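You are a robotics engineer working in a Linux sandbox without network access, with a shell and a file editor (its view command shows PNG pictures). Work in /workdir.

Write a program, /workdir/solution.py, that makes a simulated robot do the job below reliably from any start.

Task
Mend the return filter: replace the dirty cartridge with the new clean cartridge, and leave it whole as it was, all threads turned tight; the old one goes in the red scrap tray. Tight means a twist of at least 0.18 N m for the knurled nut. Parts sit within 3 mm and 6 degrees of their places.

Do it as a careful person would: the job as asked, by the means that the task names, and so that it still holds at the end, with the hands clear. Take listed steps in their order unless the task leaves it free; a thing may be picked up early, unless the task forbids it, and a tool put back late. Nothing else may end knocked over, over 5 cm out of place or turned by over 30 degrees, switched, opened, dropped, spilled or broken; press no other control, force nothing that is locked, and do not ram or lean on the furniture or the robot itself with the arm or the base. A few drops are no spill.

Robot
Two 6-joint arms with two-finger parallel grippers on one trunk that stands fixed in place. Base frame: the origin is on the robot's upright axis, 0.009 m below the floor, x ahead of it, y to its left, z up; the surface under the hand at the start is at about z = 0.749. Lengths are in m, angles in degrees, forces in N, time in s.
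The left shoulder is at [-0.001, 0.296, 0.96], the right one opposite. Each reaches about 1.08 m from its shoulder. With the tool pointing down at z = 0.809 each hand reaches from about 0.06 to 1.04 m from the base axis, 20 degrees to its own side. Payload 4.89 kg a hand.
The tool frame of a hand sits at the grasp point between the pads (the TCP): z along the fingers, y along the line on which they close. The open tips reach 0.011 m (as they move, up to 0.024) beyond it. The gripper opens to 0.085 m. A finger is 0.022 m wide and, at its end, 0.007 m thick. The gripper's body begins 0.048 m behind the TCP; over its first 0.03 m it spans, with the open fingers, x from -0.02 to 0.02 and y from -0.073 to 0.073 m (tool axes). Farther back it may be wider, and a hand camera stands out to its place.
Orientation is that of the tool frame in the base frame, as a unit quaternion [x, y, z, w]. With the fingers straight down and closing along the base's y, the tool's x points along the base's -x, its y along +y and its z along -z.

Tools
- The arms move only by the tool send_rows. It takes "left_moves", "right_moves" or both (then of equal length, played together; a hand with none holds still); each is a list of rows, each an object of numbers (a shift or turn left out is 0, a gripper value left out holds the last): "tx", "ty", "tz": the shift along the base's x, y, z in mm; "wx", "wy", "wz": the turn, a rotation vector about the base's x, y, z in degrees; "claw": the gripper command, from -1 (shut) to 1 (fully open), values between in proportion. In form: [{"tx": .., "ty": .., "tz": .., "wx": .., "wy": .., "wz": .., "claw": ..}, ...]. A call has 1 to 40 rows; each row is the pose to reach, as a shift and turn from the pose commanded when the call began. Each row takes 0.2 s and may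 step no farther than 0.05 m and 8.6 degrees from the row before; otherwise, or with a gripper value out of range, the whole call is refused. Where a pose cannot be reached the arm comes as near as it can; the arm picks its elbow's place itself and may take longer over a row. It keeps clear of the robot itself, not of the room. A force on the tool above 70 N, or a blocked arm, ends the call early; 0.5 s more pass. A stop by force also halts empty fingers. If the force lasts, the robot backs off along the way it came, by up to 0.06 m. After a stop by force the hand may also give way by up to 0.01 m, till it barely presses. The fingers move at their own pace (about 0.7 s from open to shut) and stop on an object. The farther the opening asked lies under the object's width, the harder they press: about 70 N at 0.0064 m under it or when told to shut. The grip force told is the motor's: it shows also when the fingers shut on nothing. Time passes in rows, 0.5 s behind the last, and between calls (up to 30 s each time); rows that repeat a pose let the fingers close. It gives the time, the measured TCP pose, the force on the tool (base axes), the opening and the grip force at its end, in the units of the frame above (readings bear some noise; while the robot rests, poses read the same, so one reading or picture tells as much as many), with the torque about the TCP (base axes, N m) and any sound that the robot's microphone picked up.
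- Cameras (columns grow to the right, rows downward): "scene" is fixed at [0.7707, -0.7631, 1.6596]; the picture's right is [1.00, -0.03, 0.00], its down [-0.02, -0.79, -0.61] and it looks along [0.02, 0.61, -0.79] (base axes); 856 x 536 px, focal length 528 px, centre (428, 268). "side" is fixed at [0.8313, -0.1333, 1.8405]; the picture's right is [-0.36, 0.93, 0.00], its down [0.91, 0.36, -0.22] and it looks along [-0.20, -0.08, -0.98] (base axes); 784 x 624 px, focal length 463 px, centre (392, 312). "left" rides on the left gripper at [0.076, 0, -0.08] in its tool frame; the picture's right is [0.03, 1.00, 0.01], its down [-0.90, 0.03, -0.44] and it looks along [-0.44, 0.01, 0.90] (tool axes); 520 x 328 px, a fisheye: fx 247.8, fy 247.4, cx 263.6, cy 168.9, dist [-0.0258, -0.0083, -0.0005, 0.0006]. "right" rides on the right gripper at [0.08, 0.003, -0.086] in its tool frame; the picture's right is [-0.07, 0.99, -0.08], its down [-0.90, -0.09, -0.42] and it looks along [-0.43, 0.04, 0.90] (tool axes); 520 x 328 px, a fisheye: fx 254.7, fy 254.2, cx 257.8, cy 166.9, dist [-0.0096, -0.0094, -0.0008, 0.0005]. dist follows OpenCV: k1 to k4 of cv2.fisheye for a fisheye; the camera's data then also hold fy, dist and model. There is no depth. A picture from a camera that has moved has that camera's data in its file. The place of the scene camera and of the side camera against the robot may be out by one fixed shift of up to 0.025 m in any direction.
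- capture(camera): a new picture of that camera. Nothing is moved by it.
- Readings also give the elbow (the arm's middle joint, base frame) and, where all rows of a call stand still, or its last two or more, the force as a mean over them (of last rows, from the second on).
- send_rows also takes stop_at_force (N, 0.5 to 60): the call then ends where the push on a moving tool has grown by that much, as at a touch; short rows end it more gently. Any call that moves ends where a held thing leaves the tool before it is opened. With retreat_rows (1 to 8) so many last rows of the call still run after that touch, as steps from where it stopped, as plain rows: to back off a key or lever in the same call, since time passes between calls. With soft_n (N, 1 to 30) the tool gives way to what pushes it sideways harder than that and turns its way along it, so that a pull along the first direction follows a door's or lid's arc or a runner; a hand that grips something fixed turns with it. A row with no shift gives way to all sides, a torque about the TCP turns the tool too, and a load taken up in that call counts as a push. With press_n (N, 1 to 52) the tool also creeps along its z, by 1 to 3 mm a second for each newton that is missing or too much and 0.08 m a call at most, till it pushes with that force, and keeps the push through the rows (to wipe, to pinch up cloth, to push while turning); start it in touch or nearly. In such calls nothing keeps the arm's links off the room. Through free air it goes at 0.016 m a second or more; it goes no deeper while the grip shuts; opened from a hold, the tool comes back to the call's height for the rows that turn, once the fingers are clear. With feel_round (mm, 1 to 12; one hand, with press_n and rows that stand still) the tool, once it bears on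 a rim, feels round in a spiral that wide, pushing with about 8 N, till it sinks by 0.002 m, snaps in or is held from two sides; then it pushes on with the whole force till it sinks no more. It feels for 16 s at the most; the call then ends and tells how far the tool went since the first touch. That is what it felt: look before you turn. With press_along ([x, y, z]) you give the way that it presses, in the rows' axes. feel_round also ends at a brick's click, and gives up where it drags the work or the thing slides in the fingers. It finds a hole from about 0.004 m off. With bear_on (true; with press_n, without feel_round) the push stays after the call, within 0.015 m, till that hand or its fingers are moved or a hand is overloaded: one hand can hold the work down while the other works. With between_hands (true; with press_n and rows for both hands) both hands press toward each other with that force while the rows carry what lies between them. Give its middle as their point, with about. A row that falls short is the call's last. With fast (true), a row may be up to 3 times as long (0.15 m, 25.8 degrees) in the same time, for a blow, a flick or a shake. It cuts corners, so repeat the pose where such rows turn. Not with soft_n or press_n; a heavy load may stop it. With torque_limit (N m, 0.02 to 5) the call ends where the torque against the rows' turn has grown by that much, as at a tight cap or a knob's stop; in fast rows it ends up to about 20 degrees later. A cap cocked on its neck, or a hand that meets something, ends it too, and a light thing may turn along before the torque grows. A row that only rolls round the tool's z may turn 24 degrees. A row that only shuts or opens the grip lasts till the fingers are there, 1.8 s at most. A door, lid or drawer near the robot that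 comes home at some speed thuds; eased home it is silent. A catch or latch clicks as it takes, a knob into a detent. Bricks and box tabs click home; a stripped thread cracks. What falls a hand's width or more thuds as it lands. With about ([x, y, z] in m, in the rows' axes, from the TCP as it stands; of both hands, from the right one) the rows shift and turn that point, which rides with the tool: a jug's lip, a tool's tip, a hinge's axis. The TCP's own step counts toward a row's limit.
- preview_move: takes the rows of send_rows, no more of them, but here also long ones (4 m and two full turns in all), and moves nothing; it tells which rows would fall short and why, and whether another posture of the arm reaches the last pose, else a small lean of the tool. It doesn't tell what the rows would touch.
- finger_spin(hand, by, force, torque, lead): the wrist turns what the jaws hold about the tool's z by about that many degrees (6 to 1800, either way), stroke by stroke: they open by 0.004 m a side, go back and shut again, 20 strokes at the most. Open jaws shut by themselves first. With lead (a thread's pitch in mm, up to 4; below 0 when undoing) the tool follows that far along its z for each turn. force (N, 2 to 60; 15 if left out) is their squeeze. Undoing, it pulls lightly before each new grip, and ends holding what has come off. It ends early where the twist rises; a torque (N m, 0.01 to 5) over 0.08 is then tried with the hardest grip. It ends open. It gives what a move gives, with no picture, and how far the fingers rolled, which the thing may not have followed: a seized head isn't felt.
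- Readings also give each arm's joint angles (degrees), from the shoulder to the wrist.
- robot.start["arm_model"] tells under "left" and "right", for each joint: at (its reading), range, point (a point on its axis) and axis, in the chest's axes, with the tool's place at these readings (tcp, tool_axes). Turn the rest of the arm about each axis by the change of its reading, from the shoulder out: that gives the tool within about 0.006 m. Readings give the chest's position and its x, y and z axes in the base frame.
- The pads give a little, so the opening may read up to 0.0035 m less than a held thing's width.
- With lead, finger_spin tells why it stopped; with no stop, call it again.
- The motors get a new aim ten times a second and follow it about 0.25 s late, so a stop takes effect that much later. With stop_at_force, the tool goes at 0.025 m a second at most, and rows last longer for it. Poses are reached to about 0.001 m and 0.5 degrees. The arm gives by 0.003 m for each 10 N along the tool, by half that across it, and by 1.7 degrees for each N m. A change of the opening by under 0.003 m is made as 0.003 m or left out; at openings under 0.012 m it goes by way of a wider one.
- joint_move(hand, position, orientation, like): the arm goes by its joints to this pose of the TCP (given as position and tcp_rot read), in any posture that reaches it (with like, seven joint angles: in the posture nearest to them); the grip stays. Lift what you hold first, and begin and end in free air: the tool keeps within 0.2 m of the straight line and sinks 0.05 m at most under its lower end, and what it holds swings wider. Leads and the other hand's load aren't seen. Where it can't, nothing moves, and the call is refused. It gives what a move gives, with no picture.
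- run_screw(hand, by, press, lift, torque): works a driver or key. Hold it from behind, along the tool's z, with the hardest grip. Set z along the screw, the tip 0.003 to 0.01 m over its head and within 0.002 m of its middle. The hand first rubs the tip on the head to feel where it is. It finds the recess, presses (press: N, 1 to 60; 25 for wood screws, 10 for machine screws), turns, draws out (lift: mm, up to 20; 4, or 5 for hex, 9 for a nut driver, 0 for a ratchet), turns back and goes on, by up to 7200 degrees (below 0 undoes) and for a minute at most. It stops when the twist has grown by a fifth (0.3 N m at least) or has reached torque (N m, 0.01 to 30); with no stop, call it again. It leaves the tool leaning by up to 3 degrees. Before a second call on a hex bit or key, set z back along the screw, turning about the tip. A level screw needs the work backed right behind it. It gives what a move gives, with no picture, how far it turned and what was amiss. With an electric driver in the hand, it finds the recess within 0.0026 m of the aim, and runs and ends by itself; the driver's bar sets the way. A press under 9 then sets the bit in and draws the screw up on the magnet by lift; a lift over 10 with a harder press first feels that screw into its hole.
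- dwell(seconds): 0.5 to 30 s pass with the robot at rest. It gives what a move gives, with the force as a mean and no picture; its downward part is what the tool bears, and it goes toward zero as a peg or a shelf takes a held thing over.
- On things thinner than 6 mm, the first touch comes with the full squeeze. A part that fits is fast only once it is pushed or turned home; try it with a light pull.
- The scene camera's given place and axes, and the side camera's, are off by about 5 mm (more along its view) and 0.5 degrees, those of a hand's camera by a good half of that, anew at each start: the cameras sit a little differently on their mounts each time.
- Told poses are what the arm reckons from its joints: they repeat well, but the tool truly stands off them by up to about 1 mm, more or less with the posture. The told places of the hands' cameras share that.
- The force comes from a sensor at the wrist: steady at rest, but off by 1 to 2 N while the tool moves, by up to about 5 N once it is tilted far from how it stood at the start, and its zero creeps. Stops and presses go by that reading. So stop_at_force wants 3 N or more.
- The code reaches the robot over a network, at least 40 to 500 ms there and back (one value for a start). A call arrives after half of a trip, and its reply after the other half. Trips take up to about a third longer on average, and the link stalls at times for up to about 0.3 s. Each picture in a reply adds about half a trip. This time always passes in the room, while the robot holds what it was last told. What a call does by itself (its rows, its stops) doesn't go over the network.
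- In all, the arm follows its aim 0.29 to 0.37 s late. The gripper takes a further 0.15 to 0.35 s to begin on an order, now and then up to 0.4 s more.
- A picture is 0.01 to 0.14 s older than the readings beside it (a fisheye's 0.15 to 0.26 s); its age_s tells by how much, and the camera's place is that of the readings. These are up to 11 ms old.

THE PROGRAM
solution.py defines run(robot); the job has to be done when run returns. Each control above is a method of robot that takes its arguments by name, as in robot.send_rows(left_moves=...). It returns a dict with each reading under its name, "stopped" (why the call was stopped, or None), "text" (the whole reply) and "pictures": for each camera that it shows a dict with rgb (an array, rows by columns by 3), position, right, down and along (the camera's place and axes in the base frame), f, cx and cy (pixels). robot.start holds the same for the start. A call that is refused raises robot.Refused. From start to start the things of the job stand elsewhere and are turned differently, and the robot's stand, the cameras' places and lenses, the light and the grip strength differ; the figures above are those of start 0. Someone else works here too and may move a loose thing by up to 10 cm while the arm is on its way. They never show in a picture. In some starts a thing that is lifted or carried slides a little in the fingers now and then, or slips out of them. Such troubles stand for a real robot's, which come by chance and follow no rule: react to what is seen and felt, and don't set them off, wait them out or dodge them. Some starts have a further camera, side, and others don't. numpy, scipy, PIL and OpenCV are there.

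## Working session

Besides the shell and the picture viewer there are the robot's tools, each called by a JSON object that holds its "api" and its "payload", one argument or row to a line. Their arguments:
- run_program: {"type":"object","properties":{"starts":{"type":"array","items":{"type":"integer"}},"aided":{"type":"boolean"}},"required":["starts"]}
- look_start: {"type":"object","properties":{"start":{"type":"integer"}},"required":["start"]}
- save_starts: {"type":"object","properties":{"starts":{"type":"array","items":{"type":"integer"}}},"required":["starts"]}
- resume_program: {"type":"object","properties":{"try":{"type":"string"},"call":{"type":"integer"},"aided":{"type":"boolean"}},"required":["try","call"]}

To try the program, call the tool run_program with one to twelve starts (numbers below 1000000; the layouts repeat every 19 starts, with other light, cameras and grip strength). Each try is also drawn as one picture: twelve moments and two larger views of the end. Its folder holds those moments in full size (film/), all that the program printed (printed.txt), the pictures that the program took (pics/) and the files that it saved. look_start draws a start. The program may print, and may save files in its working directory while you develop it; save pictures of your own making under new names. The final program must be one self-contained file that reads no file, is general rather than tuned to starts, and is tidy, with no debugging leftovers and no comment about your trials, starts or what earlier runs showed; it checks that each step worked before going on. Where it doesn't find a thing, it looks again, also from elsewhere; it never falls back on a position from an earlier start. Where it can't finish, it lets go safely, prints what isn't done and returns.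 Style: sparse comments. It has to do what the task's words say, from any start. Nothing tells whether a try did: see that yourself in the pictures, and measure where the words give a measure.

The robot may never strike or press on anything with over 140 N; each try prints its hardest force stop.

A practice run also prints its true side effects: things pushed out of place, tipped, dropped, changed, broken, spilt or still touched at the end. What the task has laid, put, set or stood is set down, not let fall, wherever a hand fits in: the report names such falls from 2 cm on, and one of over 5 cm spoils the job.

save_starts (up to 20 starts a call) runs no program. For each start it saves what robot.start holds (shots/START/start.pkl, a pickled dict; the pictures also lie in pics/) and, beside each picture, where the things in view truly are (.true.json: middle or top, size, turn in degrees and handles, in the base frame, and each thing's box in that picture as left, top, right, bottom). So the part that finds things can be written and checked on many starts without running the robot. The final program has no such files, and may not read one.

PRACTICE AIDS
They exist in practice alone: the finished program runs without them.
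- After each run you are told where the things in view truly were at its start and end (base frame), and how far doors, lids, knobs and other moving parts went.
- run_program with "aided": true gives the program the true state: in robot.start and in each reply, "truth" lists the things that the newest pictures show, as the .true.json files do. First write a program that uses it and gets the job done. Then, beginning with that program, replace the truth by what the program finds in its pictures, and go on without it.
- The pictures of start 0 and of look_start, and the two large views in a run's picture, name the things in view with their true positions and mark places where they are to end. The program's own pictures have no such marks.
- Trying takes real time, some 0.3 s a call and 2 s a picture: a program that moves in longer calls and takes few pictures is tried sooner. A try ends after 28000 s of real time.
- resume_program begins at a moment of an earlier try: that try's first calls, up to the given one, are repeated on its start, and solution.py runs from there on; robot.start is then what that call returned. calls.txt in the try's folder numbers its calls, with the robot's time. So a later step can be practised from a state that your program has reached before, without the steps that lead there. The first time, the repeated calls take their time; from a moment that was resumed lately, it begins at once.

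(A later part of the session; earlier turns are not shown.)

View /workdir/pics/z.png

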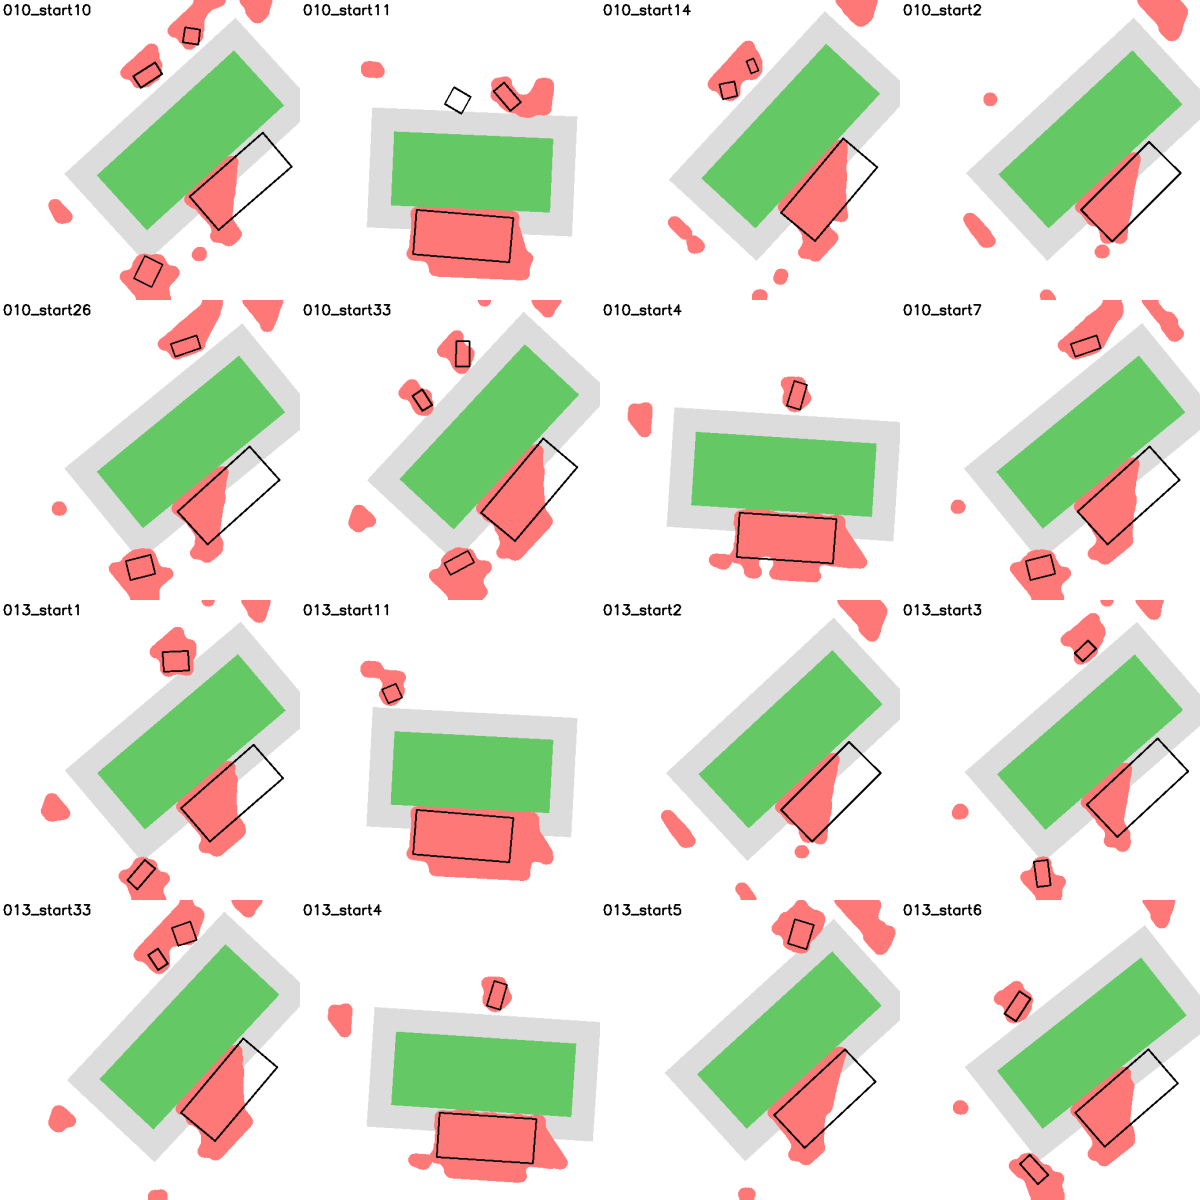

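```bash
cd /workdir && wc -l src/*.py && ls dev
```

```text
  200 src/10_camera.py
  122 src/20_shapes.py
   80 src/30_fit.py
  101 src/35_find.py
  200 src/40_arm.py
   54 src/45_bench.py
  220 src/50_scene.py
   83 src/55_survey.py
  351 src/60_hand.py
  168 src/70_job.py
 1579 total
base.py
build.sh
cal0.py
calls.py
cam0.py
dbg.py
e1.py
e2.py
e3.py
e4.py
e5.py
e6.py
fix0.npy
g1.py
g2.py
hist.py
hook.py
k1.py
k2.py
mont.py
s1.py
sub.py
t1.py
t10.py
t11.py
t11.sh
t12.py
t13.py
t14.py
t2.py
t3.py
t4.py
t5.py
t6.py
t7.py
t8.py
t9.py
util.py
```

```bash
cd /workdir && cat src/60_hand.py
```

```text
# For each part in mm: its width in the fingers, the tips' height over its foot, the play before they shut,
# and how far it slides along its seat.
GRIPS = {"nut": (25.3, 9.5, 14, 7.6), "cover": (23.6, 52.5, 18, 41), "valve": (23.6, 14.5, 18, VALVE_STUB),
         "cartridge": (42.8, 49, 20, FLANGE_TOP - BOWL_FLOOR)}
# The round band by which a fallen part is taken: its width, foot and top in mm.
BANDS = {"nut": (25.3, 5.4, 16.7), "cover": (55.4, 25, 45), "valve": (29.4, 9.8, 12.5), "cartridge": (42.8, 25, 60)}
# The tilts at which a part may be put down on its way back to upright.
STEADY = {"nut": (0, 90), "cover": (0,), "valve": (0, 54, 101), "cartridge": (0,)}
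LEANS = (0, 10, -10, 20, -20)
# Beyond these leans the wrist or the camera would meet the board.
LEAST_LEAN, MOST_LEAN = -65, 38
PAD = 11 * MM


def cheapest_first(options):
    return sorted((option for option in options if option[0] < np.inf), key=lambda option: option[0])


class Hand:
    """Moves, finds, takes and puts things with one arm."""

    def __init__(self, arm, scene):
        self.arm, self.scene, self.linkage = arm, scene, arm.linkage
        self.held, self.hold, self.rest = None, None, None

    def measures(self, part, table=GRIPS):
        return np.array(table[part.kind]) * self.scene.unit

    def risk(self, tool):
        """The danger from things beside the board; infinite where the arm cannot work."""
        if not (self.linkage.reaches(tool) and self.linkage.reaches(tool.backed(0.06), 10, 170)):
            return np.inf
        return self.scene.board.risk(self.linkage.solve(tool)[2])

    def room(self, tool, opening, *but):
        solids, posture = [(hand_shape(round(opening, 3)), tool)], self.linkage.solve(tool)
        if self.held and self.held not in but:
            solids.append((self.held.shape, tool * self.hold))
        return min(self.scene.room(solids, self.held, *but),
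                   self.scene.link_room(posture[2], self.held, *but) if posture else 0.0)

    def check(self, stopped=""):
        part = self.held
        if part:
            part.pose = self.arm.tool * self.hold
            if self.arm.opening < 0.45 * self.measures(part)[0]:
                self.held = None
                raise part.lost("slipped out of the fingers")
        if stopped:
            raise Setback(f"the arm was stopped: {stopped}")

    def move(self, *goals, opening=None):
        self.check(self.arm.move(*goals, opening=opening, stride=0.015 if self.held else 0.03))

    def travel(self, goal, opening=None):
        """Goes to the goal on the lowest arch that clears everything."""
        way = self.linkage.way(self.arm.tool, goal, even)
        floor = self.scene.board.z + 0.12 * any(thing.missing for thing in self.scene.things)
        floor += 0.05 * self.scene.housing.missing
        wide = max(opening or 0, self.arm.opening)
        for i, pose in enumerate(way):
            for lift in np.arange(0, 0.25, 0.01):
                way[i] = self.linkage.within_reach(pose.shifted(Z * lift))
                if way[i].p[2] > floor and self.room(way[i], wide) > 0.014:
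                    break
        heights, corners = np.array([pose.p[2] for pose in way]), [0]
        while corners[-1] < len(way) - 1:
            rise = heights[corners[-1] + 1:] - heights[corners[-1]]
            steps = np.arange(1, len(rise) + 1)
            corners.append(corners[-1] + steps[np.argmax(rise / steps + 1e-6 * steps)])
        if norm(way[0].p - self.arm.tool.p) > MM:
            self.move(way[0])
        self.move(*[way[i] for i in corners[1:]], goal, opening=opening)

    def look_at(self, spot, distance, side=0.0):
        ahead = self.linkage.azimuth(spot)
        aims = [turn(heading(ahead - 90), lean) @ pointing(ahead + side) for lean in range(0, 60, 10)]
        poses = [Pose(spot, R).backed(distance) for R in aims]
        goal = next((pose for pose in poses if self.linkage.reaches(pose)), self.linkage.within_reach(poses[3]))
        while 0.04 < self.risk(goal) < np.inf and goal.p[2] < self.scene.board.z + LOOKOUT:
            goal = goal.shifted(Z * 0.02)
        self.travel(goal, FULL_OPEN)
        return self.arm.look()

    def leads(self, thing, views):
        """Groups of spots worth a close look, from the given views and then from ever more places."""
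        housing = self.scene.housing.pose
        last = at_height(thing.middle if thing.pose else housing.p, self.scene.board.z)
        for view in views:
            yield self.scene.hints(thing, view)[:1]
        yield self.scene.hints(thing, self.look_at(last, 0.3))[:1]
        if thing.pose:
            yield [last]
        if thing.pose and thing.seat and norm(last - housing.p) < 0.25:
            for side in (1, -1):
                yield [housing([u, side * v, 0]) for u in (-0.08, -0.027, 0.027, 0.08) for v in (0.02, 0.07)]
        for u, v, side in ((0.1, 0.08, 60), (-0.12, 0.05, -60), (0.3, 0, 0), (0, -0.15, 120), (0, 0.15, -120)):
            view = self.look_at(last + housing.R @ [u, v, 0], 0.34, side)
            yield from ([spot] for spot in self.scene.hints(thing, view)[:3])

    def find(self, thing, views=()):
        scene, tried, before = self.scene, [], thing.pose
        best, most = None, 0.0

        def close_views(spot, distance):
            return [self.look_at(spot, distance, side) for side in (-110, 110, 0)]

        seat = before and thing.seat and scene.housing.pose * thing.seat
        if seat and norm((before.p - seat.p)[:2]) < 0.03 and scene.confirm_seated(thing, close_views(seat.p, 0.11)):
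            thing.certain = True
            return
        for spots in filter(len, self.leads(thing, views)):
            centre = at_height(np.mean(spots, 0), scene.board.z)
            if len(spots) == 1 and any(norm(centre - old) < 0.015 for old in tried):
                continue
            tried.append(centre)
            distance = 0.25 if not thing.seat or scene.board.inset(centre) < -0.05 else 0.125 if thing.small else 0.16
            pose, support = scene.recognise(thing, spots, close_views(centre, distance))
            if support > most:
                best, most = pose, support
            if most > GOOD_FIT:
                break
        if best is None:
            raise Failed(f"the {thing.name} was not found")
        if before and best.tilt < 20:
            change = best.yaw - before.yaw
            best = best.turned(wrap(change, SYMMETRY.get(thing.kind, 1)) - change)
        thing.certain = bool(before) and norm(best.p - before.p) < 3 * MM
        scene.place(thing, best)

    def expect(self, thing, view):
        certain, thing.certain = thing.certain, False
        if not self.scene.confirm(thing, view) and not certain:
            raise thing.lost("is not where it should be")

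    def regard(self, part):
        view = self.arm.look()
        if part.seated:
            self.expect(self.scene.housing, view)
        self.expect(part, view)

    def top_grip(self, part, yaw, lean):
        """The tool's pose in the part's frame."""
        width, tips, _, _ = self.measures(part)
        bite, R = (part.shape.height - tips) / 2, pointing(yaw, lean)
        pinch = Z * (tips + bite + 4 * MM * abs(np.sin(np.radians(lean))))
        return Pose(pinch, R).backed(tip_reach(width) - bite)

    def choose_grip(self, part, leans):
        """The best grip from above at the first lean that allows one, or None."""
        scene, options = self.scene, []
        width, _, play, _ = self.measures(part)
        for (rank, lean), yaw in product(enumerate(leans), range(0, 360, 60 if part.kind in SYMMETRY else 15)):
            grip = self.top_grip(part, yaw, lean)
            veer = abs(wrap(part.pose.yaw + yaw - scene.housing.pose.yaw))
            options.append((rank + veer / 100 + 20 * self.risk(part.pose * grip), grip))
        beside = [thing for thing in scene.things if part.seated and (thing.seated or thing is scene.housing)]
        for least in (5 * MM, 2 * MM, 0):
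            for _, grip in cheapest_first(options):
                tool = part.pose * grip
                if self.room(tool, width + play, part) > 0 and self.room(tool, width + play, part, *beside) > least:
                    return grip
        return None

    def band_grip(self, part, pose, R, change):
        """The tool pose that covers most of the band while the tips clear the ground, before and after the change."""
        width, foot, top = self.measures(part, BANDS)
        band, corners = pose(np.linspace(Z * foot, Z * top, 9)), pose(np.concatenate(part.shape.corners))
        tips = band[4] + plane_grid(np.zeros(3), 0.012, MM)[..., [0, 2, 1]].reshape(-1, 3) @ R.T
        inside = (band - tips[:, None]) @ R
        merit = np.minimum(PAD - np.abs(inside[..., 0]), -inside[..., 2]).clip(0, 7 * MM).mean(1)
        for up in (Z, change[2]):
            clear = tips @ up - PAD * abs(R[:, 0] @ up) - (corners @ up).min()
            merit += 20 * np.minimum(clear, 1.2 * MM) + 0.2 * np.minimum(clear, 4 * MM)
        return Pose(tips[merit.argmax()], R).backed(tip_reach(width))

    def swings(self, part, pose, shifting):
        """Hand attitudes for a part that lies badly, each with its cost and the swing that rights the part further."""
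        tilt, span = pose.tilt * (pose.tilt > 20), MOST_LEAN - LEAST_LEAN
        changes = [0] if shifting else [tilt - rest for rest in STEADY[part.kind] if 20 < tilt - rest < span]
        for change, skew in product(changes, range(0, 360, 15)):
            if change and skew and tilt < 170:
                continue
            askew = abs(wrap(skew, 180)) + abs(wrap(skew, 90)) if 0 < tilt < 170 else 0
            yaw = bearing(pose.R[:, 2]) + skew
            for side, share in product((0, 180) if change else (0,), np.linspace(0, 1, 3 + int(span - change) // 12)):
                R = pointing(yaw, (-MOST_LEAN if side else LEAST_LEAN) + share * (span - change)) @ turn(Z, side)
                risk = self.risk(Pose(pose(part.shape.middle), R).backed(0.018))
                cost = askew / 40 + (tilt - change) / 60 + side / 300 + abs(2 * share - 1) * (1 - change / span)
                yield cost + (risk / 0.02) ** 2, R, turn(heading(yaw - 90), change)

    def regrasps(self, part, pose, shifting):
        """The grips that are free, best first, each with the attitude in which to put the part down again."""
        opening = self.measures(part, BANDS)[0] + self.measures(part)[2]
        for cost, R, swing in cheapest_first(self.swings(part, pose, shifting)):
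            tool = self.band_grip(part, pose, R, swing)
            way = [tool, tool.backed(0.02)] + [tool.backed(0.05).shifted(Z * lift) for lift in (0, 0.03, 0.06)]
            if (all(self.room(step, opening, part) > 0 for step in way)
                    and gap((hand_shape(opening), tool), (part.shape, pose)) > 0):
                yield cost, pose.inverse() * tool, swing @ pose.R if pose.tilt > 20 else turn(Z, pose.yaw)

    def reach_round(self, part, grip, width):
        """Brings the open fingers round the part; gives the part's pose in the tool frame."""
        self.travel((part.pose * grip).backed(0.05), width + self.measures(part)[2])
        self.regard(part)
        goal = part.pose * grip
        self.arm.settle(goal.backed(0.029 - grip.inverse()(part.shape.skin)[:, 2].min()))
        along = goal.R[:, 2]
        self.arm.feel(along * ((goal.p - self.arm.tool.p) @ along))
        short = (goal.p - self.arm.tool.p) @ goal.R
        dbg("round", part.name, short / MM, swing_and_yaw(goal.R), "risk", round(self.risk(goal), 3))  #dbg
        if norm(short) > 3.5 * MM:
            self.move(self.arm.tool.backed(0.05))
            raise part.lost("could not be reached round")
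        return grip.inverse().shifted(short * [1, 0, 1])

    def take(self, part, hold, least, most):
        """Checks that the shut fingers have the part, and draws it clear."""
        dbg("take", part.name, self.arm.opening, least, most, hold.p)  #dbg
        if not least < self.arm.opening < most:
            self.let_go(part)
            raise part.lost("did not come between the fingers")
        way = Z * (self.measures(part)[3] + 6 * MM) if part.seated else -0.035 * self.arm.tool.R[:, 2]
        self.held, self.hold, self.rest = part, hold, turn(Z, (self.arm.tool * hold).yaw)
        part.seated = False
        self.check("the part sticks" if self.arm.feel(way, 55, 5 * MM) else "")

    def pick(self, part, leans=LEANS):
        """Takes a part from above, first standing it up or moving it into the open if need be."""
        for count in range(7):
            grip = self.choose_grip(part, leans) if part.pose.tilt < 20 else None
            if grip:
                width = self.measures(part)[0]
                hold = self.reach_round(part, grip, width)
                self.arm.grip(0)
                return self.take(part, hold, width - 2.5 * MM, width + 2.5 * MM)
            self.rearrange(part, count > 0)
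        raise Failed(f"the {part.name} could not be stood up")

    def rearrange(self, part, shifting):
        """Takes a part as it lies and puts it down more upright, or at least more in the open."""
        least, plan = np.inf, None
        for cost, grip, rest in chain(islice(self.regrasps(part, part.pose, False), 4),
                                      islice(self.regrasps(part, part.pose, True), 3)):
            cost += self.parking_place(part, grip.inverse(), rest)[0]
            cost += 5 * (not shifting and Pose(Z, rest).tilt > part.pose.tilt - 20)
            if cost < least:
                least, plan = cost, (grip, rest)
        if plan is None or part.seated:
            raise Failed(f"the {part.name} lies where the hand cannot take it")
        dbg("regrasp", part.pose.tilt, round(Pose(Z, plan[1]).tilt))  #dbg
        width = self.measures(part, BANDS)[0]
        hold = self.reach_round(part, plan[0], width)
        self.arm.grip(0)
        self.take(part, hold, 0.5 * width, width + 8 * MM)
        self.rest = plan[1]
        self.park()
        part.missing = True
        self.find(part)

    def regard_held(self, view):
        """Measures whether the part has slid in the fingers; of a small one only its sinking shows."""
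        part, tool = self.held, self.arm.tool
        across, hinge, along = tool.R.T
        freedom = ((Z,), ()) if part.small else ((across, along), (hinge,))
        pose, support = best_fit(part.shape, [part.pose, part.pose.shifted(-Z * 4 * MM)], [view],
                                 slide=freedom[0], spin=freedom[1])
        slid, tipped = pose(part.shape.middle) - part.middle, rotvec(pose.R @ part.pose.R.T)
        dbg_pose("held", part, pose, support, slid @ tool.R / MM, tipped @ hinge)  #dbg
        if support > 0.4 and (norm(slid) > 2 * MM or norm(tipped) > 3.5):
            self.hold = tool.inverse() * pose

    def tool_for(self, pose):
        return pose * self.hold.inverse()

    def hover(self, pose, height):
        self.travel(self.tool_for(pose).shifted(Z * height))
        view = self.arm.look()
        self.regard_held(view)
        return view

    def lower(self, pose, force=5.0):
        """Lowers the held part until it bears; gives how far above the pose that was."""
        goal = self.tool_for(pose)
        self.arm.feel(Z * (goal.p[2] - self.arm.tool.p[2] - 8 * MM), force)
        self.check()
        dbg("lowered", self.held.name, (self.arm.tool.p - goal.p) / MM, swing_and_yaw(goal.R), "risk", round(self.risk(goal), 3))  #dbg
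        return self.arm.tool.p[2] - goal.p[2]

    def let_go(self, part):
        width, _, play, _ = self.measures(part)
        self.held = None
        self.arm.grip(max(self.arm.opening, width) + play)
        self.move(self.arm.tool.backed(0.05))

    def set_down(self, pose):
        part = self.held
        self.move(self.tool_for(pose).shifted(Z * 0.012))
        if self.lower(pose, 4) > 8 * MM:
            self.move(self.arm.tool.shifted(Z * 0.02))
            raise Setback(f"something is in the way of the {part.name}")
        part.pose = Pose(at_height(part.pose.p, pose.p[2]), pose.R)
        self.let_go(part)

    def parking_place(self, part, hold, rest):
        """A free pose on the board for a part so held, near by and good for taking it again; with its cost."""
        scene, grip, options = self.scene, hold.inverse(), []
        others, spots = scene.solids(part), scene.board.spots(part.middle)
        for yaw in range(-150, 181, 30):
            R = turn(Z, yaw) @ rest
            origins = part.shape.rested(R, spots)
            rim = hull((part.shape.skin @ R.T)[:, :2])
            outlines = origins[:, None] * [1, 1, 0] + np.c_[rim, np.full(len(rim), scene.board.z + 7 * MM)]
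            gaps = np.min([shape.distance(pose, np.concatenate([outlines, (outlines + spots[:, None]) / 2], 1))
                           for shape, pose in others], (0, 2))
            for origin, apart in zip(origins[gaps > 0.022], gaps[gaps > 0.022]):
                pose = Pose(origin, R)
                cost = norm((origin - part.pose.p)[:2]) / 0.15 + abs(yaw) / 300 + max(0.055 - apart, 0) / 0.02
                cost += (self.risk(pose * grip) / 0.02) ** 2
                if 20 < pose.tilt < 170 and cost < 10:
                    cost += min(option[0] for option in self.swings(part, pose, False))
                options.append((cost, pose))
        free = ((cost, pose) for cost, pose in cheapest_first(options)
                if self.room((pose * grip).shifted(Z * 0.009), 0.06, part) > 0.009)
        return next(((cost, pose) for cost, pose in islice(free, 150)
                     if pose.tilt < 20 or next(self.regrasps(part, pose, False), (np.inf,))[0] < cost), (np.inf, None))

    def park(self):
        _, pose = self.parking_place(self.held, self.hold, self.rest)
        if pose is None:
            raise Failed(f"there is no room to put the {self.held.name} down")
        self.hover(pose, 0.02)
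        self.set_down(pose)

    def insert(self, yaw=0.0):
        """Lowers the held part, turned by the yaw, onto its seat or its stud, feeling round for the way in."""
        part, housing = self.held, self.scene.housing
        travel = self.measures(part)[3]
        thread = travel if part.kind == "nut" else 0.0
        self.expect(housing, self.hover((housing.pose * part.seat).turned(yaw), travel + 0.025))
        seat, height = (housing.pose * part.seat).turned(yaw).shifted(Z * thread), travel - thread
        for radius, angle in [(0, 0), (0, 0)] + [(r, a) for r in (1.2, 2.4) for a in range(0, 360, 60)]:
            aim = seat.shifted(heading(seat.yaw + angle) * radius * MM)
            self.arm.settle(self.tool_for(aim).shifted(Z * (height + 5 * MM)))
            height = self.lower(aim)
            if height < 2.5 * MM:
                return
        self.arm.feel(Z * (travel - height + 0.01), 30)
        raise Setback(f"the {part.name} does not go onto its seat")
```

```bash
cd /workdir && cat src/70_job.py src/55_survey.py
```

```text
TIGHT, SQUEEZE = 0.33, 25


class Job:
    def __init__(self, hand):
        self.hand, self.arm, self.scene = hand, hand.arm, hand.scene

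    def attempt(self, step, part, views=()):
        """Repeats a step after a setback, first emptying the hand and finding what has gone astray."""
        for _ in range(10):
            dbg_state(self, step, part)  #dbg
            try:
                if self.hand.held:
                    self.hand.park()
                for thing in self.scene.things:
                    if thing.missing:
                        self.hand.find(thing, views)
                return step(self, part)
            except Setback as setback:
                dbg("SETBACK", setback)  #dbg
                print(f"Trying again: {setback}.")
        raise Failed(f"too many setbacks with the {part.name}")

    def spin_nut(self, nut, heights, **options):
        """Spins a nut until that stops by itself, each round from a set height; gives the reason and the hold."""
        grip, width = self.hand.choose_grip(nut, (0,)), self.hand.measures(nut)[0]
        if grip is None:
            raise Failed(f"the hand cannot get at the {nut.name}")
        hold = self.hand.reach_round(nut, grip, width)
        for height in heights:
            lift = (nut.pose * grip).p[2] + height * MM - self.arm.tool.p[2]
            if abs(lift) > MM:
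                self.arm.send([self.arm.row(Z * lift)] * 2)
            why = self.arm.spin(force=SQUEEZE, **options)
            if "come off" in why or "torque asked" in why or self.arm.opening < width / 2:
                break
        return why, hold

    def unscrew(self, nut):
        if not nut.seated:
            return
        why, hold = self.spin_nut(nut, (0, 1.5, 3, 3, 3, 3), by=-1800, lead=-PITCH)
        if "come off" not in why:
            self.hand.let_go(nut)
            raise nut.lost("did not come off")
        width = self.hand.measures(nut)[0]
        self.hand.take(nut, hold, width - 2.5 * MM, width + 2.5 * MM)
        self.hand.park()
        self.hand.regard(nut)

    def lay_aside(self, part):
        on_filter = gap(part.solid, self.scene.housing.solid) < 0.03 and part.middle[2] > self.scene.board.z + 0.045
        if part.seated or on_filter:
            self.hand.pick(part)
            self.hand.park()
            self.hand.regard(part)

    def tray_places(self, part, hold):
        """Poses of the part in the tray that the arm reaches with this hold, each with its cost."""
        tray, places = self.scene.tray, []
        play = np.r_[tray.shape.prisms[0][0].max(0) - part.shape.radius - 0.02, 0]
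        for x, y, yaw in product((0, -1, 1), (0, -1, 1), range(0, 360, 15)):
            pose = Pose(tray.pose([x, y, 0] * play + Z * TRAY_FLOOR * MM), turn(Z, yaw))
            tool = pose * hold.inverse()
            if self.arm.linkage.reaches(tool.shifted(Z * 0.05), 10):
                places.append((self.hand.risk(tool) + 0.004 * np.hypot(x, y), pose))
        return cheapest_first(places)

    def scrap(self, part):
        hand, costs = self.hand, {}
        if self.scene.in_tray(part):
            return
        for lean in range(-45, 46, 5):
            for cost, _ in self.tray_places(part, hand.top_grip(part, 0, lean).inverse())[:1]:
                costs[lean] = cost + 0.0002 * abs(lean)
        if not costs:
            raise Failed("the tray is out of reach")
        hand.pick(part, sorted(costs, key=costs.get))
        places = self.tray_places(part, hand.hold)
        if not places:
            raise Setback("the tray cannot be reached with this hold")
        hand.expect(self.scene.tray, hand.hover(places[0][1], 0.045))
        hand.set_down(places[0][1])
        hand.regard(part)

    def seat_yaw(self, part, yaws, roll=0.0):
        """Of the yaws at which the held part may go on its seat, the one that rolls the wrist nearest to `roll`."""
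        def misfit(yaw):
            posture = self.arm.linkage.solve(self.hand.tool_for((self.scene.housing.pose * part.seat).turned(yaw)))
            return abs(posture[1] - roll) if posture else np.inf

        return min(yaws, key=misfit)

    def fit(self, part):
        if not part.seated:
            self.hand.pick(part)
            self.hand.insert(self.seat_yaw(part, range(0, 360, 15)) if part.kind == "cartridge" else 0.0)
            part.seated = True
            self.hand.let_go(part)
        self.hand.regard(part)

    def start_thread(self, nut):
        """Turns the held nut onto its stud and tries it with a light pull."""
        arm = self.arm
        hanging = arm.force[2]
        self.hand.insert(self.seat_yaw(nut, range(0, 360, 10), 80))
        self.hand.check(arm.send([arm.row(spin=-Z * angle) for angle in range(0, 221, 10)], press_n=4))
        for _ in range(4):
            arm.send([arm.row(Z * 1.5 * MM)] * 3)
            dbg("pull", arm.tool.p, hanging - arm.force[2])  #dbg
            self.hand.check()
            if hanging - arm.force[2] > 3:
                arm.send([arm.row(-Z * 1.5 * MM)] * 2)
                nut.seated = True
                return self.hand.let_go(nut)
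        self.hand.move(arm.tool.shifted(Z * 0.01))
        raise Setback(f"the {nut.name} did not catch its thread")

    def screw_on(self, nut):
        if not nut.seated:
            self.hand.pick(nut, (0,))
            self.start_thread(nut)
        why, _ = self.spin_nut(nut, (3, 1, 0, 0, 0, 0), by=1800, lead=PITCH, torque=TIGHT)
        self.hand.move(self.arm.tool.backed(0.05))
        self.hand.regard(nut)
        if "torque asked" not in why:
            raise Setback(f"the {nut.name} did not get tight")
        if nut.rise > 4.5 * MM:
            self.unscrew(nut)
            raise Setback(f"the {nut.name} jammed above its seat")


STEPS = [(Job.unscrew, "near nut"), (Job.unscrew, "far nut"), (Job.lay_aside, "cover"), (Job.lay_aside, "bypass valve"),
         (Job.scrap, "dirty cartridge"), (Job.fit, "clean cartridge"), (Job.fit, "bypass valve"), (Job.fit, "cover"),
         (Job.screw_on, "near nut"), (Job.screw_on, "far nut")]


def stand_clear(hand):
    """Puts down whatever is still held and lifts the hand away."""
    with suppress(Failed, Setback):
        if hand.held:
            hand.park()
    with suppress(Setback):
        if hand.held:
            hand.arm.feel(Z * (hand.scene.board.z - hand.arm.tool.p[2]))
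            hand.let_go(hand.held)
        hand.arm.move(Pose(at_height(hand.arm.tool.p, hand.scene.board.z + 0.3), hand.arm.tool.R))


def run(robot):
    hand, steps = None, list(STEPS)
    try:
        arm, scene, views = get_ready(robot)
        hand = Hand(arm, scene)
        job = Job(hand)
        dbg_job(job)  #dbg
        while steps:
            step, name = steps[0]
            dbg("=====", step.__name__, name)  #dbg
            job.attempt(step, scene[name], views)
            steps, views = steps[1:], ()
    except (Failed, Setback) as why:
        undone = ", ".join(f"{step.__name__.replace('_', ' ')} the {name}" for step, name in steps)
        print(f"Stopped: {why}. Not done: {undone}.")
    if hand:
        stand_clear(hand)


BENCH_Z = 0.749
LOOKOUT = 0.37


def wide_views(robot, arms):
    pictures = robot.start["pictures"]
    yield from (View(pictures[name]) for name in ("scene", "side") if name in pictures)
    for arm in arms:
        arm.withdraw(BENCH_Z)
    yield View(robot.capture(camera="scene")["pictures"]["scene"])
    for arm in arms:
        for across in (0.0, 0.6, 1.2):
            arm.move(Pose([0.55, across * arm.linkage.base[1], BENCH_Z + LOOKOUT], DOWN))
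            yield arm.look()
        arm.withdraw(BENCH_Z)


def look_over(arm, guess):
    ahead = arm.linkage.azimuth(guess)
    above = Pose(guess + Z * LOOKOUT, turn(Z, ahead))
    arm.move(Pose(at_height(arm.tool.p, above.p[2]), arm.tool.R), opening=FULL_OPEN)
    views = []
    for offset in ((-0.2, -0.25, 0), (0.08, -0.28, 0), (0.08, 0, 0), (-0.16, 0.27, 0), (-0.25, 0, 0), (0, 0, 0)):
        goal = Pose(above(offset), pointing(ahead))
        arm.move(arm.linkage.within_reach(goal))
        views.append(arm.look())
    return views


def touch_board(arm, board, view, guess):
    """Feels the board's height on a bare spot well away from the filter."""
    spots = board.spots(guess)
    bare = board.at(board.depth(view.laid_out(is_green(view.smooth), board.grid)), spots)
    spot = spots[np.argmax(np.minimum(np.minimum(bare, 0.06), norm(spots - guess) - 0.1)
                           - 0.05 * norm(spots - guess) - 0.02 * norm(spots - arm.linkage.base))]
    down = Pose(spot + Z * 0.055, pointing(arm.linkage.azimuth(spot)))
    arm.move(down.shifted(Z * 0.2), down, opening=0.025)
    touched = arm.feel(-Z * 0.06)
    z = arm.tool.p[2] - tip_reach(arm.opening)
    arm.move(down.shifted(Z * 0.12))
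    if not touched:
        raise Failed("the board was not felt")
    return z


def survey(arm, guess):
    """Measures the board, the filter and the hand camera's mount."""
    high = look_over(arm, guess)
    guess = at_height(guess, touch_board(arm, Board(high, guess), high[-1], guess))
    for view in high[::-1]:
        housing = match_bolts(view, guess, 0.98, 0.06)
        if housing is None:
            continue
        ahead = arm.linkage.azimuth(housing.p)
        housing, close = Pose(housing.p, turn(Z, ahead + wrap(housing.yaw - ahead, 180))), []
        for side, lean in ((0, 0), (90, 0), (0, -25), (-90, 0)):
            yaw = housing.yaw + side
            goal = Pose(housing.p + Z * 0.17 + heading(yaw) * 0.035, pointing(yaw, lean))
            if arm.linkage.reaches(goal):
                arm.move(goal, opening=FULL_OPEN)
                close.append(arm.look())
        housing, size, arm.mount, agreeing = calibrate(high + close, housing)
        dbg("calibrated", housing.p, housing.yaw, size, arm.mount / MM, agreeing)  #dbg
        if agreeing >= 14:
            return Scene(Board(high, housing.p), housing, size), high[-1:]
    raise Failed("the filter could not be measured")


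def get_ready(robot):
    """Finds the filter, draws the farther arm back and surveys the work with the nearer one."""
    arms = [Arm(robot, hand) for hand in ("right", "left")]
    for view in wide_views(robot, arms):
        guess = spot_housing(view, BENCH_Z)
        if guess is not None:
            worker, idle = sorted(arms, key=lambda arm: norm(guess - arm.linkage.base))
            idle.withdraw(BENCH_Z)
            try:
                return worker, *survey(worker, guess)
            except Failed as why:
                print(f"Looking again: {why}.")
    raise Failed("the filter was not found")
```

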